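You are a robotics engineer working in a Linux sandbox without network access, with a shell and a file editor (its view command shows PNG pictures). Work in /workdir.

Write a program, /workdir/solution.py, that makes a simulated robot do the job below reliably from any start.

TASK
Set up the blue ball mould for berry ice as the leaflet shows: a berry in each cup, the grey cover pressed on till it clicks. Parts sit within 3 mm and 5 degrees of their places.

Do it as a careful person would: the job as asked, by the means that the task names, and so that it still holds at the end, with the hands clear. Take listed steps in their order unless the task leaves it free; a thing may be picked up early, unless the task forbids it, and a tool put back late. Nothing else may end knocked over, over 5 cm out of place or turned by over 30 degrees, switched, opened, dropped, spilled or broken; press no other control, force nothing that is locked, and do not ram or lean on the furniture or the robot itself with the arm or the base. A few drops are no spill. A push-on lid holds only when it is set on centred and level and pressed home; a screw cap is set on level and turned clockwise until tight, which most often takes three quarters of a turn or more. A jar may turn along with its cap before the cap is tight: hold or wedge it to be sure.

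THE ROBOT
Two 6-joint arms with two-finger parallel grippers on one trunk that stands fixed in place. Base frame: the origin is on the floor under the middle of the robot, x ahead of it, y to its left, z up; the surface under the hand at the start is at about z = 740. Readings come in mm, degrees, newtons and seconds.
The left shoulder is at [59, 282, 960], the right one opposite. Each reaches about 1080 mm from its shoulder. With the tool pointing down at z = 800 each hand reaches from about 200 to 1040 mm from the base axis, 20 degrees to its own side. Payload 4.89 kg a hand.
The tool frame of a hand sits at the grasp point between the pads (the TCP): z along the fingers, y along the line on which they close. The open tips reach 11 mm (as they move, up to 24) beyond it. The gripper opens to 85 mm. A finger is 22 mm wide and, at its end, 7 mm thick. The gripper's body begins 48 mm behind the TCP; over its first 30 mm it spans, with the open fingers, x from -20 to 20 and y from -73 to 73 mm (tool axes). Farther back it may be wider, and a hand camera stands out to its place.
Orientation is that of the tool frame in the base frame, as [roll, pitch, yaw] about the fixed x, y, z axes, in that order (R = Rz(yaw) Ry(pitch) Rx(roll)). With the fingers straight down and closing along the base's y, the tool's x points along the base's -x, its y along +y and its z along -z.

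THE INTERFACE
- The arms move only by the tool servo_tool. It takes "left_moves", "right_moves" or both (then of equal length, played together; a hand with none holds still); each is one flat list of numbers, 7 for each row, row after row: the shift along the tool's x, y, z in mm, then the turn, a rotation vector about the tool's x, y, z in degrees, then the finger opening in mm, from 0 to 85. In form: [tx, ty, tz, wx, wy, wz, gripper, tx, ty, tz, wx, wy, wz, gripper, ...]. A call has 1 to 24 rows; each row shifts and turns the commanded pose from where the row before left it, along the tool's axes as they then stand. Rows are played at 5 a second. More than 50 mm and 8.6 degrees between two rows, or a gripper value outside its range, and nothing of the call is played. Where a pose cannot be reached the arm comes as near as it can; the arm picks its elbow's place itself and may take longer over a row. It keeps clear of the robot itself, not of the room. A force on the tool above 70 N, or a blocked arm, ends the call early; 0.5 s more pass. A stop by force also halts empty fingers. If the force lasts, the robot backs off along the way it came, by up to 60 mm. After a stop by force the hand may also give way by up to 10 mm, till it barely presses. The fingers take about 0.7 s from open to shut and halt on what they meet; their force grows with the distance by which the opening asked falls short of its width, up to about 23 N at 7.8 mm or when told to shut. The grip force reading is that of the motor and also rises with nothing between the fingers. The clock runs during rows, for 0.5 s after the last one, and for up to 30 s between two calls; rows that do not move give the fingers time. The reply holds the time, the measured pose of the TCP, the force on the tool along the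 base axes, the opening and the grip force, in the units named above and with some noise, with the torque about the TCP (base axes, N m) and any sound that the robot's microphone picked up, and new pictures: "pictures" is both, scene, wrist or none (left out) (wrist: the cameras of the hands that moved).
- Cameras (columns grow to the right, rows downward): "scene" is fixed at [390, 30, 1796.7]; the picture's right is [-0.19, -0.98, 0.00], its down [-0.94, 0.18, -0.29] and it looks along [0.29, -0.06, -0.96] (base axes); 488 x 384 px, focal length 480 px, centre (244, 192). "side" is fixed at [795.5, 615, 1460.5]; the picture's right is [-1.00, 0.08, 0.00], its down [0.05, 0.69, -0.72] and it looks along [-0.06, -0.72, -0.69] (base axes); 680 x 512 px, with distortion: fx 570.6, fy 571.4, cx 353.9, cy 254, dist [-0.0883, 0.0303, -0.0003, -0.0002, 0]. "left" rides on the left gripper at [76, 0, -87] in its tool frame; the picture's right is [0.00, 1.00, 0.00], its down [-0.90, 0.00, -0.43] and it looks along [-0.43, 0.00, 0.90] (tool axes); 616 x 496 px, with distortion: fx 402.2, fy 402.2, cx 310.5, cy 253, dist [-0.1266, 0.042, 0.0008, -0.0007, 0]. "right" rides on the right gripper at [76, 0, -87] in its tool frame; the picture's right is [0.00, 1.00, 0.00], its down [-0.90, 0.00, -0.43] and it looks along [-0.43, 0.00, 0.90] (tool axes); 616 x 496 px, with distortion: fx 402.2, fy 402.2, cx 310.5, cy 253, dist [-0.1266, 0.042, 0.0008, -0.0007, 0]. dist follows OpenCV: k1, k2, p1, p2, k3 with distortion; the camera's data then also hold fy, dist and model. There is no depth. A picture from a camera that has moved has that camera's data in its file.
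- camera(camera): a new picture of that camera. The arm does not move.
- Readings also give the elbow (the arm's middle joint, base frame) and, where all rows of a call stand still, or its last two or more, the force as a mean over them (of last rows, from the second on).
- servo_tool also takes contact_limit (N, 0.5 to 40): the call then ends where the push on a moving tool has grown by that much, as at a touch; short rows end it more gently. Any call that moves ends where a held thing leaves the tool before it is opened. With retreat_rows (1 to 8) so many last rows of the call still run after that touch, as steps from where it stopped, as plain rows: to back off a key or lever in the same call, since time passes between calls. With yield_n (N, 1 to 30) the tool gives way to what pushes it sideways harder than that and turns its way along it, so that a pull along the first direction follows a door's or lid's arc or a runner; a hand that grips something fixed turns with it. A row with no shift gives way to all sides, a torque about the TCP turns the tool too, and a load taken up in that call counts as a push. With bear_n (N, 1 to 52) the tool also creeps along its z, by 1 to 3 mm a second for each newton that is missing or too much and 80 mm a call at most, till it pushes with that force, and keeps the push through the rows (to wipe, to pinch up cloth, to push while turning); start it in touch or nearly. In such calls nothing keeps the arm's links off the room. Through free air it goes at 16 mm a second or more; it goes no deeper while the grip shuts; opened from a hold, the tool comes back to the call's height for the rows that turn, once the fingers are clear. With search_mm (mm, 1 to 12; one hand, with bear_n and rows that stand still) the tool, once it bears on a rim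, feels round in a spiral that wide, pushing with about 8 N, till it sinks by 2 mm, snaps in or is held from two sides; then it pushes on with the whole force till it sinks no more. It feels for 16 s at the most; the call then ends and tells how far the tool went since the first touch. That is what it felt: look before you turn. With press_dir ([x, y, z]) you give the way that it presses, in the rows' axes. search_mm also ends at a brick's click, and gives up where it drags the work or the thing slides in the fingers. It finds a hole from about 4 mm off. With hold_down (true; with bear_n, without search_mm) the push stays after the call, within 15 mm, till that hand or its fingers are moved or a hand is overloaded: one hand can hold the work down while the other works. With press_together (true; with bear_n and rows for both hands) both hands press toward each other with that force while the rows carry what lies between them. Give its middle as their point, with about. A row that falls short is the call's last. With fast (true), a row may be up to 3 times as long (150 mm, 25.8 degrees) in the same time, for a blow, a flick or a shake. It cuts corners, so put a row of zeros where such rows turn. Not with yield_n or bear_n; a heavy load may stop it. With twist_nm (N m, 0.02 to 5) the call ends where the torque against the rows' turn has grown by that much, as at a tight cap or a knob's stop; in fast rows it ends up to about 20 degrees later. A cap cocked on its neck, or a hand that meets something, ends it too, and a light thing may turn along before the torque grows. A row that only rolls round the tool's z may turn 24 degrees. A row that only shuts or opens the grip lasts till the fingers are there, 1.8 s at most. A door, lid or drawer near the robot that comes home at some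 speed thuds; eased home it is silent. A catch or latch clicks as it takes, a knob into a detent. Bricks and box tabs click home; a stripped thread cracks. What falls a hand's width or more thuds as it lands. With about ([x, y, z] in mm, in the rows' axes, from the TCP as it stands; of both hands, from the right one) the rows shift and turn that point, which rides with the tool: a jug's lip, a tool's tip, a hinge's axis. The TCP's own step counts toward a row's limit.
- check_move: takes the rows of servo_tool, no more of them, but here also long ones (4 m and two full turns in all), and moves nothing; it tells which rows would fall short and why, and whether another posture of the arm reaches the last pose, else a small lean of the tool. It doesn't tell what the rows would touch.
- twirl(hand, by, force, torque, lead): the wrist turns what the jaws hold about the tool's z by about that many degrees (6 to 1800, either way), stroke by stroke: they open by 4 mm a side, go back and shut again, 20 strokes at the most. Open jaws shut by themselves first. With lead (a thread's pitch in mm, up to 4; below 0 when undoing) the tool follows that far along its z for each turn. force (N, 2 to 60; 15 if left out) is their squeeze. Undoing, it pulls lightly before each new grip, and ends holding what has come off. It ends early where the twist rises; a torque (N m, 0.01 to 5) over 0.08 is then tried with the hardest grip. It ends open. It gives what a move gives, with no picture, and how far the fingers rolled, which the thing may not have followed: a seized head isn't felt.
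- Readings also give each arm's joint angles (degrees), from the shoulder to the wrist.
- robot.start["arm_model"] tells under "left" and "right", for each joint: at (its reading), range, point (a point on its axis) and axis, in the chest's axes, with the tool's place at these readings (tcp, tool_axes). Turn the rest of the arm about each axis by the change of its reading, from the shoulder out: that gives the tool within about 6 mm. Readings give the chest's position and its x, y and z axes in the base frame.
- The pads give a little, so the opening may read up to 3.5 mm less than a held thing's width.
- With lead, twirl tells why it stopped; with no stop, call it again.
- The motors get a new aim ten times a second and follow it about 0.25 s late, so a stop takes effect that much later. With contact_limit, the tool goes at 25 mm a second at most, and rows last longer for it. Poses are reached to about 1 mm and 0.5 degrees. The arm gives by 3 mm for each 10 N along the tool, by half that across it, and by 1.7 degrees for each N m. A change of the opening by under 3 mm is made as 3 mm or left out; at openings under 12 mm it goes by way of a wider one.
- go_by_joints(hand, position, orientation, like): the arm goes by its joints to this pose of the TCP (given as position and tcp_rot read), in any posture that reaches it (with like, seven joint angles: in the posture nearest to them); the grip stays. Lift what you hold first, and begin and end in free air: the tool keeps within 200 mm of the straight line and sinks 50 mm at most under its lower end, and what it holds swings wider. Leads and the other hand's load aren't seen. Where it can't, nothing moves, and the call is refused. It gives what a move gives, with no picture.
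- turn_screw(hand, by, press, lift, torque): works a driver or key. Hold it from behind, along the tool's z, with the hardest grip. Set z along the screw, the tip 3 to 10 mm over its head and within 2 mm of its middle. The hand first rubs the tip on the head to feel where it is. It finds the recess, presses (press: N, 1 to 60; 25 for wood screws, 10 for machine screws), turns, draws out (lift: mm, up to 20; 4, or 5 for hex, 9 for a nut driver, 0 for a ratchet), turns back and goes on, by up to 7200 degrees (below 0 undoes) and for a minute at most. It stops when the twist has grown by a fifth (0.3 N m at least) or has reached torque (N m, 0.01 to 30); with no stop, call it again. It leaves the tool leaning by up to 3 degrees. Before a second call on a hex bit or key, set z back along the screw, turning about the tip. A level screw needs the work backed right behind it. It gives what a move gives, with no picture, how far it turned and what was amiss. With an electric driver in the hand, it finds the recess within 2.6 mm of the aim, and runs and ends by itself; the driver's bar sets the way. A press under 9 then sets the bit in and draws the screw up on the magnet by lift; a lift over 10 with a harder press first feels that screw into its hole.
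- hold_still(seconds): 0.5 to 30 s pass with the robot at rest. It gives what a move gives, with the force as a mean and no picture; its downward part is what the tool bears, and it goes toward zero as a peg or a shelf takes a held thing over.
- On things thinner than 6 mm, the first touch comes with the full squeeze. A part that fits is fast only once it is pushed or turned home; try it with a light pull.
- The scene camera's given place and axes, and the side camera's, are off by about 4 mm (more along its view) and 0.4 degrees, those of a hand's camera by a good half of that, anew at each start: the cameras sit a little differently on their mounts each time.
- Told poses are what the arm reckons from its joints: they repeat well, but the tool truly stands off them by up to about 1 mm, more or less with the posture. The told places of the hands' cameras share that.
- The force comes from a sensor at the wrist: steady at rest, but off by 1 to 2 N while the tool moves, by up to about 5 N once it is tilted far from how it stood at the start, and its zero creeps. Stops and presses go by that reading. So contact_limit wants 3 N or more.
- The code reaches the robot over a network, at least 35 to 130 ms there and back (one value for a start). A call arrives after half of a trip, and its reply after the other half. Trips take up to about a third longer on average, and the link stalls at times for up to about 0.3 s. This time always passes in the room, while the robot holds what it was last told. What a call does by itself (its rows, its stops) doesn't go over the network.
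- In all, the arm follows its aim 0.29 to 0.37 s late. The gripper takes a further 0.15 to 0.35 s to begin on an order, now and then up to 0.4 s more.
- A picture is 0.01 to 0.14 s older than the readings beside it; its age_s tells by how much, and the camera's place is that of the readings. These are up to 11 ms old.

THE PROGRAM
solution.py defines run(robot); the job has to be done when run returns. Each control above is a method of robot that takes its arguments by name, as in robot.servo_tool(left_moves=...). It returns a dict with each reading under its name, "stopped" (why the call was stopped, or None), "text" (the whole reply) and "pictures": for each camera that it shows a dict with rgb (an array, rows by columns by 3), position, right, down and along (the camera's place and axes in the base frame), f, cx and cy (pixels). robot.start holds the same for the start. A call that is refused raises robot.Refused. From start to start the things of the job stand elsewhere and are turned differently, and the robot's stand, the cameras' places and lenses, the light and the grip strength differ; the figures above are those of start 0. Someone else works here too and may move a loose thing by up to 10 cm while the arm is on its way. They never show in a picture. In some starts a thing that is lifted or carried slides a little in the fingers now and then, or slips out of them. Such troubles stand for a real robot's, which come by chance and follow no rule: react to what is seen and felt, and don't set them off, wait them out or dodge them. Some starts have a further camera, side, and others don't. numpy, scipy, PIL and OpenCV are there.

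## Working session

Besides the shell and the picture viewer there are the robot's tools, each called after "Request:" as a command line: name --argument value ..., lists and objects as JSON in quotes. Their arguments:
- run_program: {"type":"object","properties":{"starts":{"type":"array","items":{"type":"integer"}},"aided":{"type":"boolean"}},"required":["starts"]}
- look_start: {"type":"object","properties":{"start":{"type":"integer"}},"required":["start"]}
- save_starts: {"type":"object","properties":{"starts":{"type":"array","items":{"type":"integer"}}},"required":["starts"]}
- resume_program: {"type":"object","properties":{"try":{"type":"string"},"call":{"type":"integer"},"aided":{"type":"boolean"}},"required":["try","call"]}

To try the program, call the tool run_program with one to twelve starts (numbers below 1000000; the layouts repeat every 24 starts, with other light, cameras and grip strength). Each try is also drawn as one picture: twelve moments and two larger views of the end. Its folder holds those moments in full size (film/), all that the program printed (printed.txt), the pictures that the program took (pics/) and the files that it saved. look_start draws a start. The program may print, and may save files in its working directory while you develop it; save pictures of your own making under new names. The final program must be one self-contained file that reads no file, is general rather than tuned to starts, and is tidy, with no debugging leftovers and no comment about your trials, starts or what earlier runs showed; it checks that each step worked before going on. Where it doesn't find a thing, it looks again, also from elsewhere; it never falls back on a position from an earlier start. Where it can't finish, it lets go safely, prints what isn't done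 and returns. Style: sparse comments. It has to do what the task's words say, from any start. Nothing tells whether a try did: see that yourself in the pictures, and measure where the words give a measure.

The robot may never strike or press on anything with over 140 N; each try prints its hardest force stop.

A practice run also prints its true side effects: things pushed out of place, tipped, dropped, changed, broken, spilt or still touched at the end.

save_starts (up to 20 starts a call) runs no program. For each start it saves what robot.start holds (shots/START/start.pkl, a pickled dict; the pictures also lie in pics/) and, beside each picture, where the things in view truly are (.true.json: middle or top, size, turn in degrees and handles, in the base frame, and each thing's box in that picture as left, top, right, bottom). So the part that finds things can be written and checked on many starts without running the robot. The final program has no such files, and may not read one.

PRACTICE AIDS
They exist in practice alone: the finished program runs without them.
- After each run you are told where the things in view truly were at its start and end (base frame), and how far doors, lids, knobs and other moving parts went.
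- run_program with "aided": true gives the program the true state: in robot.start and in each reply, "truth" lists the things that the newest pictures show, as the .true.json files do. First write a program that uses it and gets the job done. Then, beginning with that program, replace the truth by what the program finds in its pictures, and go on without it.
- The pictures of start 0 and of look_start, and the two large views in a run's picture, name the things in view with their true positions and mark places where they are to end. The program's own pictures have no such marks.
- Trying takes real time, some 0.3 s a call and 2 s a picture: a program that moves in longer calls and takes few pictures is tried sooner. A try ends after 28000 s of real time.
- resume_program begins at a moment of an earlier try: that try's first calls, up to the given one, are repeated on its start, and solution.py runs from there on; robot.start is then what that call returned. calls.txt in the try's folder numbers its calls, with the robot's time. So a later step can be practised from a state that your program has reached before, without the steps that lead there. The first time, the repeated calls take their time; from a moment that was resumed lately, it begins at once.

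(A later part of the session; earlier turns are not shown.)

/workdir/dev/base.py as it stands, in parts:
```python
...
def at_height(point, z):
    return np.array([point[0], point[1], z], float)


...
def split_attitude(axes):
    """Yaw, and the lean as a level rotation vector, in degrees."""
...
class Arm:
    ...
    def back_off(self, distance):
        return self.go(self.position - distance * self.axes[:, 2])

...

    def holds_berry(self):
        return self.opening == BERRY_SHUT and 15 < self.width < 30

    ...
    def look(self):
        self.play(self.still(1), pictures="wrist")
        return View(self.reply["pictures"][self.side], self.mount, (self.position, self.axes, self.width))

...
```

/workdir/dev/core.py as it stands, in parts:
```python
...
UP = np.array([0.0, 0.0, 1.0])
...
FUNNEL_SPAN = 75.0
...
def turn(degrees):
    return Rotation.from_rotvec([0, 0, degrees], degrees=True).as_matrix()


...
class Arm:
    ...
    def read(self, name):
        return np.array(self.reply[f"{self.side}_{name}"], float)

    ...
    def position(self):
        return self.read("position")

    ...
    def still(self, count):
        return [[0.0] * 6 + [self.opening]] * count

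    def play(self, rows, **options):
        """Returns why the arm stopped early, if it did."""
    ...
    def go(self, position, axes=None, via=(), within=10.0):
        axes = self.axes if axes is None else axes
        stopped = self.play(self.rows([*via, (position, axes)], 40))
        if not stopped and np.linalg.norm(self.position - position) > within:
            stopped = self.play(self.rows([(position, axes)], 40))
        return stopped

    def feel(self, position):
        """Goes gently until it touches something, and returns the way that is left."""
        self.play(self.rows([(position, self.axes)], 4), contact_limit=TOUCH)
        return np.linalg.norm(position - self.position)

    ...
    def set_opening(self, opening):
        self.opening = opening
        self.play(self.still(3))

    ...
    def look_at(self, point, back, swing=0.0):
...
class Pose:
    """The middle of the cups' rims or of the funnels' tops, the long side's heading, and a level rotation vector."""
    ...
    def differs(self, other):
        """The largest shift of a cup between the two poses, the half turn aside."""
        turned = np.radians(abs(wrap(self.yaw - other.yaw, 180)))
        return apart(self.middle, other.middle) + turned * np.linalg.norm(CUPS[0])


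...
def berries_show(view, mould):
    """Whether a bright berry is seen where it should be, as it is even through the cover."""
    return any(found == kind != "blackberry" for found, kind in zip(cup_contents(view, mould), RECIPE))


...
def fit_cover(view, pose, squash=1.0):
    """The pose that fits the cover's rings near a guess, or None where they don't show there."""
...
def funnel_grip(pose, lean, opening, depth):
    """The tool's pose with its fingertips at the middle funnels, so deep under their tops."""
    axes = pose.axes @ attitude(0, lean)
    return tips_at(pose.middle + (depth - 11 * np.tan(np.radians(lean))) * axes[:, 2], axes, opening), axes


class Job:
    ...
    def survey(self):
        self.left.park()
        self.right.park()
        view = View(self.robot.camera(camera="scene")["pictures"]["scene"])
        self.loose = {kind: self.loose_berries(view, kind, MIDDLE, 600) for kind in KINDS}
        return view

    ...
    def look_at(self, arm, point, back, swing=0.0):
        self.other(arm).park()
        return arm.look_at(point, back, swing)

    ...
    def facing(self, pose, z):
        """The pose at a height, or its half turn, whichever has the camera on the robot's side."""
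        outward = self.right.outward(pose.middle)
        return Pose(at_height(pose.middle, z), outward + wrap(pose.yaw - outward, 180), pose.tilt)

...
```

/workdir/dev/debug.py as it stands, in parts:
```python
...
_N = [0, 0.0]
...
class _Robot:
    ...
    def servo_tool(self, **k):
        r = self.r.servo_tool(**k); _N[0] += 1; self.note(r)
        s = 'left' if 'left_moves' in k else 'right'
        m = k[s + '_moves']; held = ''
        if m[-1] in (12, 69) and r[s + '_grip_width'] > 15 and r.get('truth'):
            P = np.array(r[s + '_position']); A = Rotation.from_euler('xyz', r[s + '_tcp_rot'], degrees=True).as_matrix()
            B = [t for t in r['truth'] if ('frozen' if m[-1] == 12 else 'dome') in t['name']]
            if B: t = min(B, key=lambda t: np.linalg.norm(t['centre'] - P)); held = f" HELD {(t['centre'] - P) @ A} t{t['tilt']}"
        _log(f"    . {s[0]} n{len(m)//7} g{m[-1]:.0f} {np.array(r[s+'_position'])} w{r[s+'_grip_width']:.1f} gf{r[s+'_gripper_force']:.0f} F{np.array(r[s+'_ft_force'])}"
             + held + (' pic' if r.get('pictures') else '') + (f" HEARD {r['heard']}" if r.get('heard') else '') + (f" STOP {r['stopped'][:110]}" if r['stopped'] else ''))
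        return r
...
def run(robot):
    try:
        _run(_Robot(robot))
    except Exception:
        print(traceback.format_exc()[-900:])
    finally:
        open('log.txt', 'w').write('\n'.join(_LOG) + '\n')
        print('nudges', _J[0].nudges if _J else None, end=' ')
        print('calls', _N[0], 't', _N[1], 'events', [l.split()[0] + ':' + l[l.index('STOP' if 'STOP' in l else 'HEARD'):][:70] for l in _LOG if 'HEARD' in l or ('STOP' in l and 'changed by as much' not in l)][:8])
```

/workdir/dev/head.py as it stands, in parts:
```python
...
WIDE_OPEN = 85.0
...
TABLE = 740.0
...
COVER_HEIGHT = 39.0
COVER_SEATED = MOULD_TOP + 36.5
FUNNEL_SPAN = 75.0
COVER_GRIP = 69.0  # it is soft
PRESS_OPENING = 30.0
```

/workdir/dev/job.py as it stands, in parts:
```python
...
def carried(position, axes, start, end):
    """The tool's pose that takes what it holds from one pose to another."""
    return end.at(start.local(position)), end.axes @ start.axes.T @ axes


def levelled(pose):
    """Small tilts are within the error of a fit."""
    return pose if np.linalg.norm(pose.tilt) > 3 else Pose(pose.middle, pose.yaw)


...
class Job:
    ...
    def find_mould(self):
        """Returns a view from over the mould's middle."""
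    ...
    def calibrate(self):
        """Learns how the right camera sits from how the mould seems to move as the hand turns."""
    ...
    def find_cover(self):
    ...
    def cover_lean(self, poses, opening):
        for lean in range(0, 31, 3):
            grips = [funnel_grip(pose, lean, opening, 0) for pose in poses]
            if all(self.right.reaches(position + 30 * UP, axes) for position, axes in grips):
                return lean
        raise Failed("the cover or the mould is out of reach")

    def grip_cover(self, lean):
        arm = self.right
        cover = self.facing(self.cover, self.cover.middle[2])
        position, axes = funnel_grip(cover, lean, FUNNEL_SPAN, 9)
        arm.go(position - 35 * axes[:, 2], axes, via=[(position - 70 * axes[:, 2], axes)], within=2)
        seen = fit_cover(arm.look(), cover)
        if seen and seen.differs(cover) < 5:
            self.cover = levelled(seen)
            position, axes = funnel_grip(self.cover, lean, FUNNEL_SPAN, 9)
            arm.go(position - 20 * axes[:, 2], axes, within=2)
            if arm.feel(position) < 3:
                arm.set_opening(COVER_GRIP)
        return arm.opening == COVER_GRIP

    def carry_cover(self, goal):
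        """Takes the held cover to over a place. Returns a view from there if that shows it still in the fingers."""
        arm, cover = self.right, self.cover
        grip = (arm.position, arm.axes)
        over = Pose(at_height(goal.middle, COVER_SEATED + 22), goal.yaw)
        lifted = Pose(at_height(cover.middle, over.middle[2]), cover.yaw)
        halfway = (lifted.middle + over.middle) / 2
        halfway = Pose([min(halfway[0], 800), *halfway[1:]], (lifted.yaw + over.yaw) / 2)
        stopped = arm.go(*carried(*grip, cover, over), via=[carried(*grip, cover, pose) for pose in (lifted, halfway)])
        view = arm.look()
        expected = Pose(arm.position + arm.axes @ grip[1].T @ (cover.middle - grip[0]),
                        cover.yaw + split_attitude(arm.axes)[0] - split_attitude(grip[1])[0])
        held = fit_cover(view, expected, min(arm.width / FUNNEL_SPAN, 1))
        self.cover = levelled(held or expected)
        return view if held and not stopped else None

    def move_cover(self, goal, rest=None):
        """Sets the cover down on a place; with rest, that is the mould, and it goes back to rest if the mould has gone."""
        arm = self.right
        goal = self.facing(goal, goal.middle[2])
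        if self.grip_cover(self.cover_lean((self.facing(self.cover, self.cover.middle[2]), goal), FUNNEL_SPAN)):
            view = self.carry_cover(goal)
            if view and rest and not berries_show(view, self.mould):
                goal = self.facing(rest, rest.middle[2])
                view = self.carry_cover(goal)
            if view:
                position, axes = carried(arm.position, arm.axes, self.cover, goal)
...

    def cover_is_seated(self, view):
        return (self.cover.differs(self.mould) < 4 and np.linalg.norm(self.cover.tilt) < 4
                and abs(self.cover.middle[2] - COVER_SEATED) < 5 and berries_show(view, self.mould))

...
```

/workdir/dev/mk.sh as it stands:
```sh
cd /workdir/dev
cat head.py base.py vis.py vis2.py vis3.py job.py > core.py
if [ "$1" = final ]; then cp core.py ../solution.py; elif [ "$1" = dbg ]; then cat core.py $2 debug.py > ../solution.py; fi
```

View /workdir/runs/023_start1/m.png

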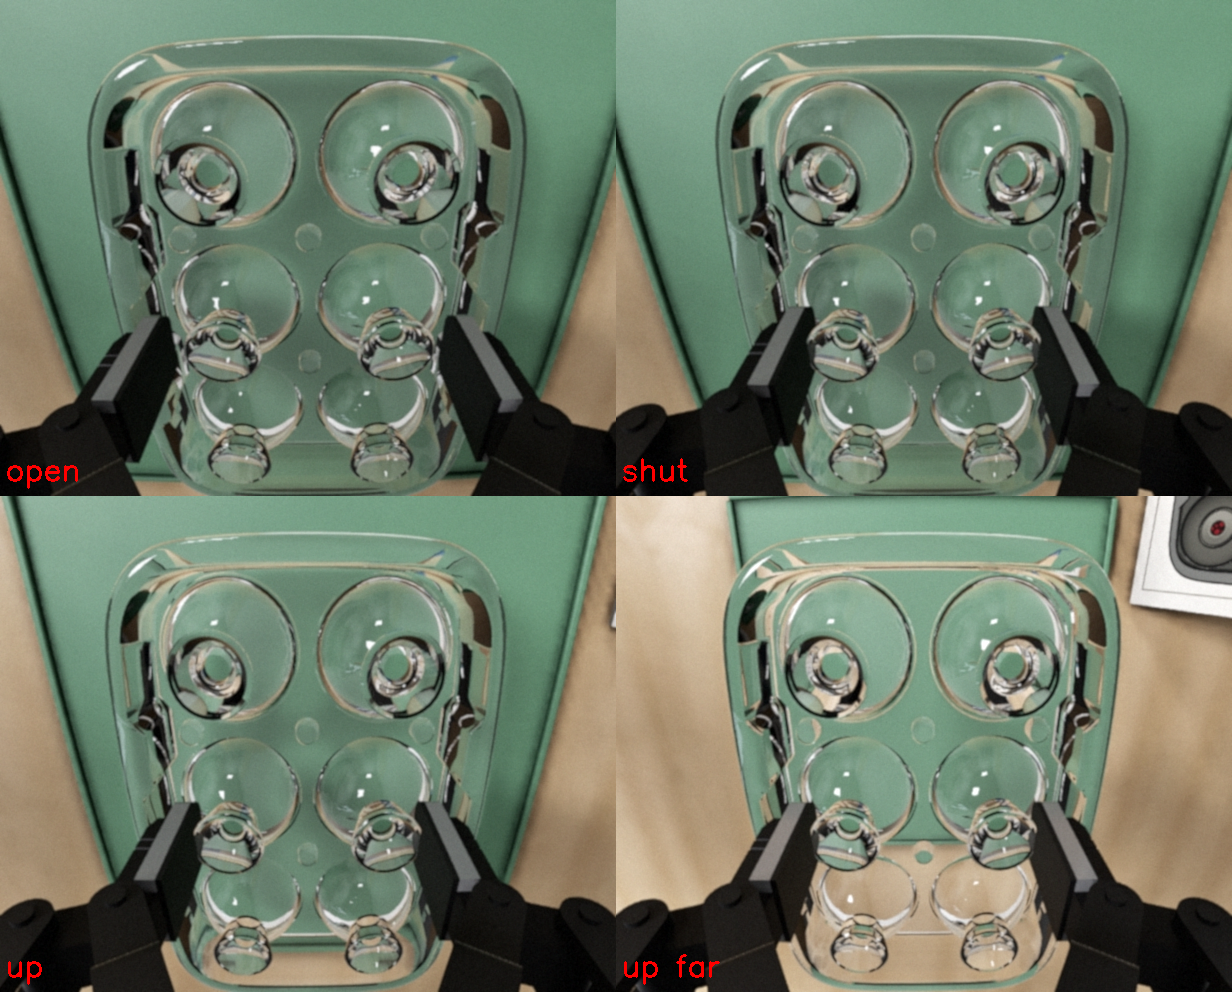

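```bash
cd /workdir; cat > solution.py <<'E'
import numpy as np
from scipy.spatial.transform import Rotation
def run(robot):
    R = [robot.start]
    def s(rows):
        r = R[0] = robot.servo_tool(right_moves=[float(v) for row in rows for v in row])
        c = [t for t in r['truth'] if 'dome' in t['name']][0]['centre']
        return f"[w{r['right_grip_width']} g{r['right_gripper_force']} f{r['right_ft_force'][2]:.0f} d{r['right_position'][2] - c[2]:.0f}{' LEFT' if r['stopped'] else ''}]"
    z = lambda g, n=1, dz=0, w=0: [[0, 0, dz, 0, 0, w, g]] * n
    def goto(dz, dy):
        r = R[0]; c = [t for t in r['truth'] if 'dome' in t['name']][0]['centre']
        A = Rotation.from_euler('xyz', r['right_tcp_rot'], degrees=True).as_matrix()
        d = A.T @ (np.array([c[0], c[1], 792.8 + dz]) - r['right_position']) + [0, dy, 0]
        s([[*d, 0, 0, 0, 85]])
    for dz, dy, g in ((0, 0, 69), (-1.2, 1, 69), (1.5, -1, 69), (0, 0, 66), (-1.2, -1, 66), (1.5, 1, 66), (0, 0, 72)):
        goto(dz, dy)
        rows = z(78, 2) + sum((z(o, 3) for o in range(75, g - 1, -3)), []) + z(g, 6)
        out = [s(rows), s(z(g, 2)), s(z(g, 3, -3) + z(g, 1, -26))]
        out += [s(z(g, 3, 0, 7)), s(z(g, 3, 0, -7)), s(z(g, 1, 24) + z(g, 4, 2.5))]
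        s(z(78, 2) + z(85, 3))
        print(dz, dy, g, *out)
E
```

```text
(no output)
```

Request:
resume_program --try "020_start1" --call 194 --aided true

```text
start 1: the program ran to its end; ended at 459 s after 56 calls; force stops 0; side effects: none; picture: runs/024_start1/film.png
truly, at the start (base frame, mm): blue ball mould middle [852.0, -236.0, 753.0], turned -107.0 degrees; frozen raspberry middle [742.0, -66.0, 759.0], turned -76.0 degrees; frozen raspberry middle [915.0, 84.0, 759.0], turned -47.0 degrees; frozen blackberry middle [818.0, 116.0, 758.0], turned -71.0 degrees; frozen blackberry middle [733.0, 74.0, 758.0], turned -120.0 degrees; frozen gooseberry middle [902.0, 32.0, 760.0], turned 34.0 degrees; frozen gooseberry middle [780.0, 47.0, 760.0], turned -99.0 degrees; grey dome cover middle [839.0, -545.0, 767.0], turned -91.0 degrees; white berry board middle [815.0, 18.0, 745.0], turned -95.0 degrees
truly, at the end (base frame, mm): blue ball mould middle [852.0, -231.0, 753.0], turned -107.0 degrees; frozen raspberry middle [811.0, -273.0, 755.0], turned -95.0 degrees; frozen raspberry middle [891.0, -189.0, 755.0], turned -72.0 degrees; frozen blackberry middle [877.0, -239.0, 753.0], turned -88.0 degrees; frozen blackberry middle [826.0, -223.0, 753.0], turned -89.0 degrees; frozen gooseberry middle [860.0, -289.0, 756.0], turned -1.0 degrees; frozen gooseberry middle [843.0, -174.0, 756.0], turned -111.0 degrees; grey dome cover middle [836.0, -545.0, 767.0], turned -91.0 degrees; green cover board middle [839.0, -545.0, 745.0], turned -91.0 degrees; berry ice leaflet middle [1070.0, -281.0, 873.0], turned -91.0 degrees
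0 0 69 [w70.0 g1.2 f0 d26 LEFT] [w67.9 g3.6 f2 d28] [w67.5 g2.6 f-2 d28] [w67.5 g2.8 f-2 d27] [w67.5 g2.5 f-1 d27] [w67.9 g2.7 f0 d26]
-1.2 1 69 [w72.8 g1.2 f-0 d23 LEFT] [w71.0 g4.5 f2 d25] [w67.5 g0.0 f-0 d59 LEFT] [w67.5 g0.1 f-0 d59] [w67.5 g0.1 f-1 d59] [w71.0 g4.7 f15 d33]
1.5 -1 69 [w74.9 g20.2 f3 d22] [w74.9 g20.1 f7 d23] [w74.9 g20.4 f-2 d23] [w74.9 g20.3 f-2 d23] [w74.9 g20.4 f-1 d23] [w74.9 g20.1 f1 d23]
0 0 66 [w73.5 g1.8 f0 d26 LEFT] [w70.7 g1.6 f-1 d23 LEFT] [w66.8 g0.0 f-1 d60] [w66.8 g0.0 f0 d59] [w66.8 g0.1 f0 d60] [w67.2 g2.9 f2 d34]
-1.2 -1 66 [w67.2 g4.3 f3 d26] [w67.2 g4.8 f3 d26] [w66.8 g3.7 f-1 d25] [w66.8 g3.1 f-1 d25] [w66.8 g2.7 f-1 d25] [w66.8 g3.5 f-0 d25]
1.5 1 66 [w67.5 g3.2 f-1 d26] [w67.5 g3.5 f-0 d26] [w67.2 g3.8 f-2 d26] [w67.2 g3.1 f-1 d26] [w67.2 g3.1 f-1 d26] [w67.2 g3.0 f-1 d27]
0 0 72 [w72.1 g1.1 f0 d26] [w72.1 g1.0 f0 d26] [w72.4 g1.7 f-1 d28] [w72.1 g1.0 f-1 d30] [w72.1 g0.6 f-1 d30] [w72.8 g2.5 f2 d28 LEFT]
```

```bash
cd /workdir; cat > dev/x8.py <<'E'


def run(robot):
    job = Job(robot); a = job.right; job.survey(); rng = np.random.default_rng(int(robot.start['right_position'][0]))
    def truth():
        t = [t for t in a.reply['truth'] if 'dome' in t['name']][0]
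        return Pose(np.array(t['centre']) + 19.7 * UP, t['yaw'])
    def st(stop): return f"[w{a.width:.0f} g{a.read('gripper_force'):.0f} f{a.read('ft_force')[2]:.0f} d{a.position[2] - truth().middle[2]:.0f}{' L' if stop else ''}]"
    a.look_at(np.array([800, -500, 780.0]), 170)
    for depth, g in ((9, 69), (9, 66), (9, 63), (6, 66), (11.5, 69)) * 2:
        c = truth(); c = job.facing(c, c.middle[2]); p, ax = funnel_grip(c, 0, FUNNEL_SPAN, depth); p = p + rng.uniform(-0.7, 0.7, 3)
        a.opening = 85.0; a.go(p + 20 * UP, ax, within=2); a.feel(p)
        a.opening = g; out = [st(a.play(a.still(3)))]; n = 0
        while n < 10:
            w = a.width; stop = a.play(a.still(3)); n += 1
            if not stop and abs(a.width - w) < 0.5: break
        out += [n, st(stop)]; p = a.position
        out += [st(a.go(p + 35 * UP)), st(a.go(p + 35 * UP + (-60, 0, 0), ax @ turn(15))), st(a.go(p + 35 * UP, ax))]
        a.go(p + 10 * UP); a.feel(p - 2 * UP); a.set_opening(85.0); a.go(p + 40 * UP)
        print(depth, g, *out)
E
sh dev/mk.sh dbg x8.py
```

```text
(no output)
```

Request:
run_program --starts '[1,5,6]' --aided true

```text
start 1: the program ran to its end; ended at 194 s after 130 calls; force stops 0; side effects: none; picture: runs/025_start1/film.png
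truly, at the start (base frame, mm): blue ball mould middle [852.0, -236.0, 753.0], turned -107.0 degrees; frozen raspberry middle [742.0, -66.0, 759.0], turned -76.0 degrees; frozen raspberry middle [915.0, 84.0, 759.0], turned -47.0 degrees; frozen blackberry middle [818.0, 116.0, 758.0], turned -71.0 degrees; frozen blackberry middle [733.0, 74.0, 758.0], turned -120.0 degrees; frozen gooseberry middle [902.0, 32.0, 760.0], turned 34.0 degrees; frozen gooseberry middle [780.0, 47.0, 760.0], turned -99.0 degrees; grey dome cover middle [839.0, -545.0, 767.0], turned -91.0 degrees; white berry board middle [815.0, 18.0, 745.0], turned -95.0 degrees
truly, at the end (base frame, mm): blue ball mould middle [852.0, -236.0, 753.0], turned -107.0 degrees; frozen raspberry middle [742.0, -66.0, 759.0], turned -76.0 degrees; frozen raspberry middle [915.0, 84.0, 759.0], turned -47.0 degrees; frozen blackberry middle [818.0, 116.0, 758.0], turned -71.0 degrees; frozen blackberry middle [733.0, 74.0, 758.0], turned -120.0 degrees; frozen gooseberry middle [902.0, 32.0, 760.0], turned 34.0 degrees; frozen gooseberry middle [780.0, 47.0, 760.0], turned -99.0 degrees; grey dome cover middle [838.0, -542.0, 767.0], turned -91.0 degrees; green cover board middle [839.0, -545.0, 745.0], turned -91.0 degrees; berry ice leaflet middle [1070.0, -281.0, 873.0], turned -91.0 degrees
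9 69 [w70 g1 f-1 d5 L] 1 [w70 g2 f-1 d5] [w70 g1 f-1 d5] [w70 g2 f-2 d5] [w70 g2 f-2 d5]
9 66 [w72 g11 f-1 d5 L] 4 [w68 g4 f1 d6] [w67 g3 f-1 d6] [w67 g2 f-1 d6] [w67 g3 f-1 d6]
9 63 [w61 g15 f1 d6] 3 [w65 g6 f-1 d5] [w65 g6 f-2 d6] [w65 g6 f-2 d6] [w65 g5 f-1 d6]
6 66 [w64 g15 f1 d9 L] 8 [w68 g4 f2 d10] [w67 g3 f-2 d10] [w67 g3 f-2 d10] [w67 g3 f-2 d9]
11.5 69 [w71 g7 f2 d4] 1 [w71 g8 f2 d4] [w79 g0 f-1 d39 L] [w69 g0 f-0 d39] [w69 g0 f-0 d40]
9 69 [w68 g3 f2 d6] 1 [w68 g4 f2 d6] [w66 g0 f-1 d40] [w70 g0 f-1 d40 L] [w70 g0 f-0 d41]
9 66 [w68 g4 f0 d4 L] 1 [w67 g4 f-0 d5] [w67 g3 f-2 d5] [w67 g3 f-1 d5] [w67 g4 f-1 d5]
9 63 [w65 g8 f1 d6 L] 1 [w64 g6 f0 d5] [w65 g5 f-1 d6] [w65 g4 f-1 d6] [w65 g4 f-2 d6]
6 66 [w67 g7 f-0 d8 L] 2 [w67 g3 f0 d8] [w67 g4 f-2 d9] [w67 g3 f-1 d10] [w67 g3 f-2 d9]
11.5 69 [w72 g8 f0 d4] 1 [w72 g7 f2 d4] [w70 g0 f-1 d38 L] [w70 g0 f0 d39] [w70 g0 f-1 d39]
nudges [0, 0, 0, 0, 0, 0] calls 130 t 193.7 events ['10:STOP stopped in row 3 (right hand): the held thing left the tool; the ', '21:STOP stopped in row 3 (right hand): the held thing left the tool; the ', '22:STOP stopped in row 3 (right hand): the held thing left the tool; the ', '23:STOP stopped in row 3 (right hand): the held thing left the tool; the ', '48:STOP stopped in row 3 (right hand): the held thing left the tool; the ', '49:STOP stopped in row 3 (right hand): the held thing left the tool; the ', '50:STOP stopped in row 3 (right hand): the held thing left the tool; the ', '51:STOP stopped in row 3 (right hand): the held thing left the tool; the ']

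start 5: the program ran to its end; ended at 172 s after 117 calls; force stops 0; side effects: none; picture: runs/025_start5/film.png
truly, at the start (base frame, mm): blue ball mould middle [799.0, -230.0, 753.0], turned -155.0 degrees; frozen raspberry middle [945.0, 44.0, 759.0], turned 15.0 degrees; frozen raspberry middle [716.0, 13.0, 751.0], turned -152.0 degrees; frozen blackberry middle [753.0, -41.0, 758.0], turned 163.0 degrees; frozen blackberry middle [897.0, -81.0, 758.0], turned 151.0 degrees; frozen gooseberry middle [880.0, -21.0, 760.0], turned 154.0 degrees; frozen gooseberry middle [835.0, -58.0, 760.0], turned -96.0 degrees; grey dome cover middle [851.0, -479.0, 767.0], turned -101.0 degrees; white berry board middle [846.0, 14.0, 745.0], turned -92.0 degrees; green cover board middle [851.0, -479.0, 745.0], turned -101.0 degrees
truly, at the end (base frame, mm): blue ball mould middle [799.0, -230.0, 753.0], turned -155.0 degrees; frozen raspberry middle [945.0, 44.0, 759.0], turned 15.0 degrees; frozen raspberry middle [716.0, 13.0, 751.0], turned -152.0 degrees; frozen blackberry middle [753.0, -41.0, 758.0], turned 163.0 degrees; frozen blackberry middle [897.0, -81.0, 758.0], turned 151.0 degrees; frozen gooseberry middle [880.0, -21.0, 760.0], turned 154.0 degrees; frozen gooseberry middle [835.0, -58.0, 760.0], turned -96.0 degrees; grey dome cover middle [813.0, -478.0, 767.0], turned -110.0 degrees; green cover board middle [852.0, -479.0, 745.0], turned -101.0 degrees; berry ice leaflet middle [1101.0, -257.0, 873.0], turned -91.0 degrees
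9 69 [w70 g3 f2 d6] 1 [w70 g3 f2 d6] [w70 g2 f-1 d6] [w70 g1 f-1 d6] [w70 g2 f-1 d6]
9 66 [w68 g4 f3 d7] 1 [w68 g3 f3 d7] [w68 g2 f-1 d7] [w68 g3 f-0 d7] [w68 g3 f-1 d7]
9 63 [w66 g5 f4 d7] 1 [w66 g5 f4 d7] [w65 g4 f-1 d6] [w65 g3 f-1 d7] [w65 g3 f-1 d7]
6 66 [w68 g4 f3 d10] 1 [w68 g4 f3 d10] [w68 g5 f-1 d10] [w67 g3 f-1 d11] [w67 g3 f-0 d11]
11.5 69 [w73 g8 f4 d4] 1 [w73 g8 f10 d4] [w70 g2 f-1 d6] [w70 g2 f-1 d6] [w70 g2 f-1 d6]
9 69 [w70 g3 f3 d7] 1 [w70 g3 f3 d7] [w70 g2 f-1 d6] [w70 g2 f-0 d7] [w69 g0 f0 d43 L]
9 66 [w68 g4 f3 d7] 1 [w68 g4 f3 d7] [w67 g3 f-1 d7] [w67 g3 f-0 d8] [w67 g3 f-0 d7]
9 63 [w66 g5 f4 d8] 1 [w66 g5 f4 d8] [w65 g4 f-1 d8] [w65 g4 f-1 d8] [w65 g3 f-1 d8]
6 66 [w68 g4 f3 d10] 1 [w68 g4 f3 d10] [w70 g1 f-1 d9] [w67 g3 f-0 d10] [w67 g3 f-1 d10]
11.5 69 [w72 g7 f2 d5] 1 [w72 g7 f5 d5] [w70 g2 f-1 d6] [w70 g2 f-1 d6] [w70 g2 f-1 d6]
nudges [0, 0, 0, 0, 0, 0] calls 117 t 172.3 events ['16:STOP stopped in row 4 (right hand): the held thing left the tool; the ', '69:STOP stopped in row 2 (right hand): the held thing left the tool; the ']

start 6: the program ran to its end; ended at 159 s after 117 calls; force stops 0; side effects: none; picture: runs/025_start6/film.png
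truly, at the start (base frame, mm): blue ball mould middle [726.0, -204.0, 753.0], turned 103.0 degrees; frozen raspberry middle [661.0, 168.0, 751.0], turned -15.0 degrees; frozen raspberry middle [864.0, 38.0, 759.0], turned 75.0 degrees; frozen blackberry middle [640.0, 4.0, 750.0], turned -9.0 degrees; frozen blackberry middle [844.0, 180.0, 752.0], turned 176.0 degrees; frozen gooseberry middle [751.0, 153.0, 760.0], turned 38.0 degrees; frozen gooseberry middle [788.0, 22.0, 760.0], turned -22.0 degrees; grey dome cover middle [765.0, -466.0, 767.0], turned -115.0 degrees; green cover board middle [783.0, -465.0, 745.0], turned -93.0 degrees; white berry board middle [789.0, 53.0, 745.0], turned -94.0 degrees
truly, at the end (base frame, mm): blue ball mould middle [726.0, -204.0, 753.0], turned 103.0 degrees; frozen raspberry middle [661.0, 168.0, 751.0], turned -15.0 degrees; frozen raspberry middle [864.0, 38.0, 759.0], turned 75.0 degrees; frozen blackberry middle [640.0, 4.0, 750.0], turned -9.0 degrees; frozen blackberry middle [844.0, 180.0, 752.0], turned 176.0 degrees; frozen gooseberry middle [751.0, 153.0, 760.0], turned 38.0 degrees; frozen gooseberry middle [788.0, 22.0, 760.0], turned -22.0 degrees; grey dome cover middle [766.0, -468.0, 767.0], turned -115.0 degrees; green cover board middle [784.0, -466.0, 745.0], turned -93.0 degrees; berry ice leaflet middle [1073.0, -237.0, 873.0], turned -89.0 degrees
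9 69 [w71 g3 f2 d6] 1 [w71 g3 f2 d6] [w70 g2 f-1 d6] [w70 g2 f-1 d6] [w70 g2 f-1 d6]
9 66 [w68 g4 f3 d6] 1 [w68 g4 f3 d6] [w67 g3 f-1 d6] [w67 g3 f-0 d6] [w67 g4 f-1 d5]
9 63 [w66 g10 f4 d5] 1 [w66 g10 f4 d6] [w64 g6 f-2 d6] [w64 g7 f-1 d6] [w64 g6 f-1 d6]
6 66 [w68 g4 f3 d10] 1 [w68 g4 f3 d10] [w68 g3 f-1 d10] [w68 g3 f-1 d9] [w68 g3 f-0 d10]
11.5 69 [w71 g7 f2 d4] 1 [w71 g7 f2 d4] [w69 g3 f-1 d5] [w69 g3 f-1 d5] [w69 g2 f-1 d5]
9 69 [w71 g2 f2 d6] 1 [w71 g3 f2 d6] [w70 g2 f-1 d6] [w70 g2 f-1 d6] [w70 g2 f-1 d7]
9 66 [w68 g4 f2 d7] 1 [w68 g5 f3 d7] [w67 g3 f-1 d7] [w67 g4 f-2 d7] [w67 g4 f-1 d6]
9 63 [w65 g6 f4 d8] 1 [w65 g5 f3 d8] [w65 g5 f-1 d7] [w65 g4 f-1 d7] [w65 g5 f-1 d8]
6 66 [w68 g4 f3 d9] 1 [w68 g4 f3 d9] [w68 g2 f-1 d9] [w68 g3 f-1 d9] [w68 g3 f-1 d9]
11.5 69 [w71 g8 f3 d4] 1 [w71 g8 f4 d4] [w69 g2 f-1 d5] [w69 g2 f-1 d6] [w69 g2 f-1 d5]
nudges [0, 0, 0, 0, 0, 0] calls 117 t 158.8 events []
```

```bash
cd /workdir/dev; python3 - <<'E'
def sub(f,a,b):
    s=open(f).read(); assert s.count(a)==1,(f,a[:50],s.count(a)); open(f,'w').write(s.replace(a,b))
sub('head.py','COVER_GRIP = 69.0  # it is soft','COVER_GRIP, COVER_DEPTH = 65.0, 8.0  # it gives in the grip')
sub('base.py','''    def holds_berry(self):''','''    def squeeze(self, opening):
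        """Shuts on something soft and waits until it has stopped giving."""
        self.set_opening(opening)
        for _ in range(10):
            width = self.width
            if not self.play(self.still(3)) and abs(self.width - width) < 0.5:
                return

    def holds_berry(self):''')
s=open('job.py').read()
a=s.index('    def grip_cover'); b=s.index('    def cover_is_seated')
s=s[:a]+'''    def grip_cover(self, lean):
        arm = self.right
        cover = self.facing(self.cover, self.cover.middle[2])
        position, axes = funnel_grip(cover, lean, FUNNEL_SPAN, COVER_DEPTH)
        arm.go(position - 35 * axes[:, 2], axes, via=[(position - 70 * axes[:, 2], axes)], within=2)
        seen = fit_cover(arm.look(), cover)
        if seen and seen.differs(cover) < 5:
            self.cover = levelled(seen)
            position, axes = funnel_grip(self.cover, lean, FUNNEL_SPAN, COVER_DEPTH)
            arm.go(position - 20 * axes[:, 2], axes, within=2)
            if arm.feel(position) < 3:
                arm.squeeze(COVER_GRIP)
        return arm.opening == COVER_GRIP

    def carry_cover(self, goal):
        """Takes the held cover to over a place. Returns a view from there if that shows it still in the fingers."""
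        arm = self.right
        over = Pose(at_height(goal.middle, COVER_SEATED + 22), goal.yaw)
        for _ in range(4):
            cover, grip = self.cover, (arm.position, arm.axes)
            eased = Pose(cover.middle + 4 * UP, cover.yaw, cover.tilt)
            lifted = Pose(at_height(cover.middle, over.middle[2]), cover.yaw)
            halfway = (lifted.middle + over.middle) / 2
            halfway = Pose([min(halfway[0], 800), *halfway[1:]], (lifted.yaw + over.yaw) / 2)
            way = [carried(*grip, cover, pose) for pose in (eased, lifted, halfway, over)]
            stopped = arm.go(*way[-1], via=way[:-1])
            view = arm.look()
            self.cover = Pose(arm.position + arm.axes @ grip[1].T @ (cover.middle - grip[0]),
                              cover.yaw + split_attitude(arm.axes)[0] - split_attitude(grip[1])[0])
            held = fit_cover(view, self.cover, min(arm.width / FUNNEL_SPAN, 1))
            if not held or np.linalg.norm(held.middle - self.cover.middle) > 12:
                return None
            self.cover = levelled(held)
            if not stopped:
                return view
        return None

    def move_cover(self, goal, rest=None):
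        """Sets the cover down on a place; with rest, that is the mould, and it goes back to rest if the mould has gone."""
        arm = self.right
        goal = self.facing(goal, goal.middle[2])
        if self.grip_cover(self.cover_lean((self.facing(self.cover, self.cover.middle[2]), goal), FUNNEL_SPAN)):
            view = self.carry_cover(goal)
            if view and rest and not berries_show(view, self.mould):
                goal = self.facing(rest, rest.middle[2])
                view = self.carry_cover(goal)
            if view:
                position, axes = carried(arm.position, arm.axes, self.cover, goal)
                arm.go(position + 15 * UP, axes, within=2)
                arm.feel(position - 3 * UP)
                self.cover = goal
            elif arm.read("gripper_force") > 1.5:
                arm.feel(at_height(arm.position, TABLE + COVER_HEIGHT + 5))
            arm.set_opening(WIDE_OPEN)
        arm.back_off(50)

'''+s[b:]
open('job.py','w').write(s)
sub('debug.py','m[-1] in (12, 69)','m[-1] in (12, COVER_GRIP)')
sub('debug.py',"""print('calls', _N[0], 't', _N[1], 'events', [l.split()[0] + ':' + l[l.index('STOP' if 'STOP' in l else 'HEARD'):][:70] for l in _LOG if 'HEARD' in l or ('STOP' in l and 'changed by as much' not in l)][:8])""",
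"""print('events', *[l.split()[0] + ':' + ('LEFT' + l.split()[5] if 'left the tool' in l else l[l.index('STOP' if 'STOP' in l else 'HEARD'):][:70]) for l in _LOG if 'HEARD' in l or ('STOP' in l and 'changed by as much' not in l)][:14])""")
E
cat > x9.py <<'E'


def run(robot):
    job = Job(robot); a = job.right; job.calibrate(); job.find_mould(); job.find_cover(); rest = Pose(job.cover.middle, job.cover.yaw)
    def truth(name):
        t = [t for t in a.reply['truth'] if name in t['name']][0]
        return Pose(t['centre'], t['yaw']), t['tilt']
    for i in range(8):
        job.move_cover(rest if i % 2 else Pose(at_height(job.mould.middle, COVER_SEATED), job.mould.yaw))
        job.find_cover(); c, t = truth('dome')
        print(i, 'z', c.middle[2], 'tilt', t, 'off', round(c.differs(rest if i % 2 else truth('mould')[0]), 1), end='; ')
E
sh mk.sh dbg x9.py
```

```text
(no output)
```

Request:
run_program --starts '[1,5,6]' --aided true

```text
start 1: the program ran to its end; ended at 294 s after 151 calls; force stops 0; side effects: none; picture: runs/026_start1/film.png
truly, at the start (base frame, mm): blue ball mould middle [852.0, -236.0, 753.0], turned -107.0 degrees; frozen raspberry middle [742.0, -66.0, 759.0], turned -76.0 degrees; frozen raspberry middle [915.0, 84.0, 759.0], turned -47.0 degrees; frozen blackberry middle [818.0, 116.0, 758.0], turned -71.0 degrees; frozen blackberry middle [733.0, 74.0, 758.0], turned -120.0 degrees; frozen gooseberry middle [902.0, 32.0, 760.0], turned 34.0 degrees; frozen gooseberry middle [780.0, 47.0, 760.0], turned -99.0 degrees; grey dome cover middle [839.0, -545.0, 767.0], turned -91.0 degrees; white berry board middle [815.0, 18.0, 745.0], turned -95.0 degrees
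truly, at the end (base frame, mm): blue ball mould middle [851.0, -235.0, 753.0], turned -107.0 degrees; frozen raspberry middle [742.0, -66.0, 759.0], turned -76.0 degrees; frozen raspberry middle [915.0, 84.0, 759.0], turned -47.0 degrees; frozen blackberry middle [818.0, 116.0, 758.0], turned -71.0 degrees; frozen blackberry middle [733.0, 74.0, 758.0], turned -120.0 degrees; frozen gooseberry middle [902.0, 32.0, 760.0], turned 34.0 degrees; frozen gooseberry middle [780.0, 47.0, 760.0], turned -99.0 degrees; grey dome cover middle [846.0, -251.0, 785.0], turned 65.0 degrees; berry ice leaflet middle [1070.0, -281.0, 873.0], turned -91.0 degrees; white berry board middle [815.0, 18.0, 745.0], turned -95.0 degrees; green cover board middle [839.0, -545.0, 745.0], turned -91.0 degrees
0 z 767.0 tilt 0 off 317.8; 1 z 767.0 tilt 0 off 1.4; 2 z 782.0 tilt 0 off 1.0; 3 z 767.0 tilt 0 off 1.4; 4 z 782.0 tilt 0 off 1.0; 5 z 767.0 tilt 0 off 1.8; 6 z 782.0 tilt 0 off 2.0; 7 z 785.0 tilt 0 off 318.3; nudges [0, 0, 0, 0, 0, 0] events 38:LEFTg65 39:LEFTg65 40:LEFTg65 41:LEFTg65 57:LEFTg65 58:LEFTg65 60:LEFTg65 61:LEFTg65 93:LEFTg65 126:LEFTg65 144:LEFTg65

start 5: the program ran to its end; ended at 268 s after 139 calls; force stops 0; side effects: none; picture: runs/026_start5/film.png
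truly, at the start (base frame, mm): blue ball mould middle [799.0, -230.0, 753.0], turned -155.0 degrees; frozen raspberry middle [945.0, 44.0, 759.0], turned 15.0 degrees; frozen raspberry middle [716.0, 13.0, 751.0], turned -152.0 degrees; frozen blackberry middle [753.0, -41.0, 758.0], turned 163.0 degrees; frozen blackberry middle [897.0, -81.0, 758.0], turned 151.0 degrees; frozen gooseberry middle [880.0, -21.0, 760.0], turned 154.0 degrees; frozen gooseberry middle [835.0, -58.0, 760.0], turned -96.0 degrees; grey dome cover middle [851.0, -479.0, 767.0], turned -101.0 degrees; white berry board middle [846.0, 14.0, 745.0], turned -92.0 degrees; green cover board middle [851.0, -479.0, 745.0], turned -101.0 degrees
truly, at the end (base frame, mm): blue ball mould middle [798.0, -227.0, 753.0], turned -155.0 degrees; frozen raspberry middle [945.0, 44.0, 759.0], turned 15.0 degrees; frozen raspberry middle [716.0, 13.0, 751.0], turned -152.0 degrees; frozen blackberry middle [753.0, -41.0, 758.0], turned 163.0 degrees; frozen blackberry middle [897.0, -81.0, 758.0], turned 151.0 degrees; frozen gooseberry middle [880.0, -21.0, 760.0], turned 154.0 degrees; frozen gooseberry middle [835.0, -58.0, 760.0], turned -96.0 degrees; grey dome cover middle [852.0, -479.0, 767.0], turned -100.0 degrees; green cover board middle [851.0, -479.0, 745.0], turned -101.0 degrees; berry ice leaflet middle [1101.0, -257.0, 873.0], turned -91.0 degrees
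0 z 782.0 tilt 0 off 0.0; 1 z 767.0 tilt 0 off 1.1; 2 z 767.0 tilt 0 off 327.1; 3 z 767.0 tilt 0 off 1.6; 4 z 784.0 tilt 3 off 3.6; 5 z 767.0 tilt 0 off 2.0; 6 z 784.0 tilt 3 off 5.0; 7 z 767.0 tilt 0 off 2.0; nudges [0, 0, 0, 0, 0, 0] events 85:LEFTg65

start 6: the program ran to its end; ended at 287 s after 150 calls; force stops 0; side effects: none; picture: runs/026_start6/film.png
truly, at the start (base frame, mm): blue ball mould middle [726.0, -204.0, 753.0], turned 103.0 degrees; frozen raspberry middle [661.0, 168.0, 751.0], turned -15.0 degrees; frozen raspberry middle [864.0, 38.0, 759.0], turned 75.0 degrees; frozen blackberry middle [640.0, 4.0, 750.0], turned -9.0 degrees; frozen blackberry middle [844.0, 180.0, 752.0], turned 176.0 degrees; frozen gooseberry middle [751.0, 153.0, 760.0], turned 38.0 degrees; frozen gooseberry middle [788.0, 22.0, 760.0], turned -22.0 degrees; grey dome cover middle [765.0, -466.0, 767.0], turned -115.0 degrees; green cover board middle [783.0, -465.0, 745.0], turned -93.0 degrees; white berry board middle [789.0, 53.0, 745.0], turned -94.0 degrees
truly, at the end (base frame, mm): blue ball mould middle [723.0, -205.0, 753.0], turned 103.0 degrees; frozen raspberry middle [661.0, 168.0, 751.0], turned -15.0 degrees; frozen raspberry middle [864.0, 38.0, 759.0], turned 75.0 degrees; frozen blackberry middle [640.0, 4.0, 750.0], turned -9.0 degrees; frozen blackberry middle [844.0, 180.0, 752.0], turned 176.0 degrees; frozen gooseberry middle [751.0, 153.0, 760.0], turned 38.0 degrees; frozen gooseberry middle [788.0, 22.0, 760.0], turned -22.0 degrees; grey dome cover middle [765.0, -465.0, 767.0], turned -116.0 degrees; green cover board middle [783.0, -465.0, 745.0], turned -93.0 degrees; berry ice leaflet middle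 [1073.0, -237.0, 873.0], turned -89.0 degrees
0 z 782.0 tilt 0 off 0.0; 1 z 767.0 tilt 0 off 0.9; 2 z 782.0 tilt 0 off 1.0; 3 z 767.0 tilt 0 off 1.8; 4 z 784.0 tilt 2 off 3.2; 5 z 767.0 tilt 0 off 1.5; 6 z 783.0 tilt 3 off 5.2; 7 z 767.0 tilt 0 off 1.4; nudges [0, 0, 0, 0, 0, 0] events
```

```bash
cd /workdir; f() { awk -v a=$2 -v b=$3 '$1>=a && $1<=b' runs/026_start$1/log.txt | grep -v spot_cover | sed 's/stopped in row/r/; s/(right hand): the//; s/; the commanded.*//' | cut -c1-170; echo; }; f 1 34 44; f 1 142 147; f 5 50 62; f 5 79 90
```

```text
 34   70.4     . r n11 g85 [ 800.1 -533.2  831. ] w85.0 gf0 F[ 0.1 -0.4 -0.2]
 35   71.3     . r n1 g85 [ 800.1 -533.1  830.5] w85.0 gf0 F[-0.2 -0.3 -0.5] pic
 35   71.3 fit_cover(V35,P([ 800.8 -532.3  788.6],-91.8,[0.5 0. ])) -> P([ 801.  -532.6  786.8],-92.0,[ 0.2 -0.1])
 36   73.0     . r n1 g85 [ 801.6 -532.5  814.1] w85.0 gf0 F[ 0.2  0.1 -0.9]
 37   74.9     . r n6 g85 [ 800.4 -532.7  793.2] w85.0 gf0 F[ 0.1  0.2 -0.4]
 37   74.9 feel(right,[ 801.  -532.6  793.5]) -> 0.68
 38   77.0     . r n3 g65 [ 800.3 -532.6  792.9] w70.0 gf1 F[ 0.1 -0.2 -0.3] HELD [-0.5 -0.2 24.9] t0 STOP r 3  held thing left the tool
 39   78.5     . r n3 g65 [ 800.7 -532.5  792.6] w70.7 gf10 F[-2.4  1.   7.8] HELD [-0.7 -0.6 24.6] t0 STOP r 3  held thing left the tool
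 40   81.0     . r n3 g65 [ 800.1 -532.3  793.3] w66.1 gf7 F[ 0.1  0.  -0.4] HELD [-0.8  0.1 25.3] t0 STOP r 3  held thing left the tool
 41   82.0     . r n3 g65 [ 799.9 -532.2  793.8] w66.8 gf4 F[-0.2 -0.1  1.1] HELD [-0.9  0.3 26.8] t0 STOP r 3  held thing left the tool
 42   83.3     . r n3 g65 [ 800.  -532.2  793.9] w66.8 gf4 F[ 0.2 -0.4  0.1] HELD [-0.9  0.2 26.9] t0
 43   84.8   TRUTH grey dome cover [837.0, -544.0, 804.0] yaw -91.0 tilt 0
 43   84.8     . r n4 g65 [ 837.4 -543.6  830.9] w66.8 gf4 F[ 0.2  0.3 -1.2] HELD [-0.5 -0.3 26.9] t0
 44   85.8     . r n1 g65 [ 837.4 -543.6  830.7] w66.5 gf3 F[ 0.1  0.3 -1.4] HELD [-0.5 -0.3 26.7] t0 pic
 44   85.8 fit_cover(V44,P([ 838.5 -544.   823.6],-90.6,[0. 0.]),0.89) -> P([ 837.1 -543.2  823.3],-91.0,[0.3 0.4])

142  279.4     . r n3 g65 [ 850.8 -234.   809.9] w75.2 gf19 F[ 0.3 -0.7  0.3] HELD [ 0.8 -0.4 27.9] t0
143  280.8     . r n3 g65 [ 850.8 -234.   809.9] w75.2 gf19 F[ 0.1 -0.7  0.5] HELD [ 0.8 -0.4 27.9] t0
144  282.6   TRUTH grey dome cover [846.0, -251.0, 785.0] yaw 65.0 tilt 0
144  282.6     . r n24 g65 [ 833.3 -287.3  830. ] w65.1 gf0 F[ 0.4  0.2 -0.4] HELD [-34.7  16.7  45. ] t0 STOP r 6  held thing left the tool
145  283.5     . r n1 g65 [ 833.3 -287.3  830.2] w65.1 gf0 F[ 0.1  0.3 -0.3] HELD [-34.8  16.6  45.1] t0 pic
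145  283.5 fit_cover(V145,P([ 833.2 -287.2  823.7],44.9,[0. 0.]),0.87) -> None
146  285.9     . r n3 g85 [ 833.3 -287.3  830.2] w85.0 gf0 F[ 0.1  0.2 -0.2]
147  287.1     . r n2 g85 [ 833.6 -287.2  879.8] w85.0 gf0 F[-0.4 -0.2 -1. ]

 50   99.0     . r n2 g85 [ 850.4 -477.4  845.1] w85.2 gf0 F[-0.1  0.1  0.3]
 51  102.2     . r n12 g85 [ 851.1 -478.9  971.9] w85.2 gf0 F[-0.8 -0.4 -0.3]
 52  103.1     . r n1 g85 [ 851.  -479.1  971.6] w85.2 gf0 F[-0.5 -0.1  0. ] pic
 52  103.1 fit_cover(V52,P([ 849.6 -480.1  784. ],80.0,[0. 0.])) -> P([ 849.2 -479.3  788.4],79.2,[-0.5  0. ])
 53  105.1     . r n2 g85 [ 849.  -479.5  901.6] w85.2 gf0 F[-0.9  0.   0.6]
 54  106.2     . r n1 g85 [ 848.9 -479.5  901.6] w85.2 gf0 F[-0.6 -0.2  0.4] pic
 54  106.2 fit_cover(V54,P([ 850.2 -479.3  784. ],80.0,[0. 0.])) -> P([ 849.  -479.1  787.2],78.9,[-0.7 -0.5])
 55  110.5   TRUTH grey dome cover [853.0, -481.0, 768.0] yaw -101.0 tilt 0
 55  110.5     . r n13 g85 [ 848.6 -478.5  829.5] w85.2 gf0 F[-0.1 -0.6  0.6]
 56  111.4   TRUTH grey dome cover [868.0, -492.0, 767.0] yaw -101.0 tilt 0
 56  111.4     . r n1 g85 [ 848.5 -478.5  829.6] w85.2 gf0 F[-0.4  0.   0.3] pic
 56  111.4 fit_cover(V56,P([ 849.  -479.1  787.2],-101.1,[-0.7 -0.5])) -> None
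 57  113.4     . r n2 g85 [ 848.5 -478.1  879.5] w85.2 gf0 F[-0.6 -0.2  0. ]
 58  116.5     . r n12 g85 [ 849.  -478.5  972.2] w85.2 gf0 F[-0.4 -0.1 -0.6]
 59  117.5     . r n1 g85 [ 849.  -478.5  972.2] w85.2 gf0 F[-0.1  0.  -0.6] pic
 59  117.5 fit_cover(V59,P([ 869.  -493.1  784. ],80.0,[0. 0.])) -> P([ 867.3 -492.1  788.5],79.3,[-0.9  0.5])
 60  119.5     . r n2 g85 [ 867.1 -492.   901.1] w85.2 gf0 F[-1.1 -0.2  0.3]
 61  120.4     . r n1 g85 [ 867.  -492.   901.2] w85.2 gf0 F[-0.8 -0.3  0. ] pic
 61  120.4 fit_cover(V61,P([ 868.3 -493.1  784. ],80.0,[0. 0.])) -> P([ 867.6 -492.2  787.4],79.5,[-0.3  0.5])
 62  124.7     . r n13 g85 [ 868.4 -491.9  829. ] w85.2 gf0 F[-0.5 -0.2  0.2]

 79  154.3     . r n1 g85 [ 849.7 -478.5  829.5] w85.2 gf0 F[-0.3 -0.2  0.5] pic
 79  154.3 fit_cover(V79,P([ 850.2 -478.6  787.7],-100.8,[-0.3 -0.5])) -> P([ 850.5 -479.2  786.2],-100.6,[-0.3 -0.5])
 80  156.0     . r n1 g85 [ 850.5 -478.8  813.1] w85.2 gf0 F[-0.9 -0.1  0.4]
 81  158.1     . r n6 g85 [ 850.6 -478.8  792.4] w85.2 gf0 F[-0.1 -0.9  0.6]
 81  158.1 feel(right,[ 850.5 -479.2  792.8]) -> 0.58
 82  160.4     . r n3 g65 [ 850.6 -479.   794. ] w67.2 gf5 F[-1.3 -0.8  3.2] HELD [ 1.   0.1 27. ] t0
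 83  161.8     . r n3 g65 [ 850.6 -479.   794. ] w67.2 gf4 F[-0.9 -0.8  3.5] HELD [ 1.   0.1 27. ] t0
 84  166.5   TRUTH grey dome cover [797.0, -233.0, 797.0] yaw 25.0 tilt 4
 84  166.5     . r n20 g65 [ 797.6 -231.1  829.1] w72.8 gf15 F[-0.5 -0.9 -0.8] HELD [ 1.2 -1.5 32.1] t4
 85  167.3   TRUTH grey dome cover [796.0, -230.0, 785.0] yaw 25.0 tilt 0
 85  167.3     . r n1 g65 [ 797.7 -231.1  829.2] w64.8 gf0 F[-0.5 -0.5  0.4] HELD [ 0.9  1.6 44.2] t0 pic STOP r 1  held thing left the tool
 85  167.3 fit_cover(V85,P([ 797.9 -231.1  821.4],25.1,[0. 0.]),0.86) -> None
 86  169.9     . r n3 g85 [ 797.6 -231.1  829.2] w85.2 gf0 F[-0.6 -0.7  0. ]
 87  171.1     . r n2 g85 [ 797.3 -231.4  879. ] w85.2 gf0 F[-0.8 -0.2 -0.4]
 88  172.5     . r n3 g85 [ 798.5 -230.9  972. ] w85.2 gf0 F[-0.7  0.2 -0.3]
 89  173.5     . r n1 g85 [ 798.5 -230.9  971.8] w85.2 gf0 F[-0.4  0.1 -0.8] pic
 89  173.5 fit_cover(V89,P([ 854.9 -103.1  784. ],108.0,[0. 0.])) -> None
 89  173.5 fit_cover(V89,P([ 796.9 -231.1  801.5],24.0,[0. 0.])) -> P([ 795.6 -232.4  806.4],25.2,[0.5 0.1])
 90  176.2     . r n2 g85 [ 795.8 -232.   901.3] w85.2 gf0 F[-0.6  0.5  0.5]
```

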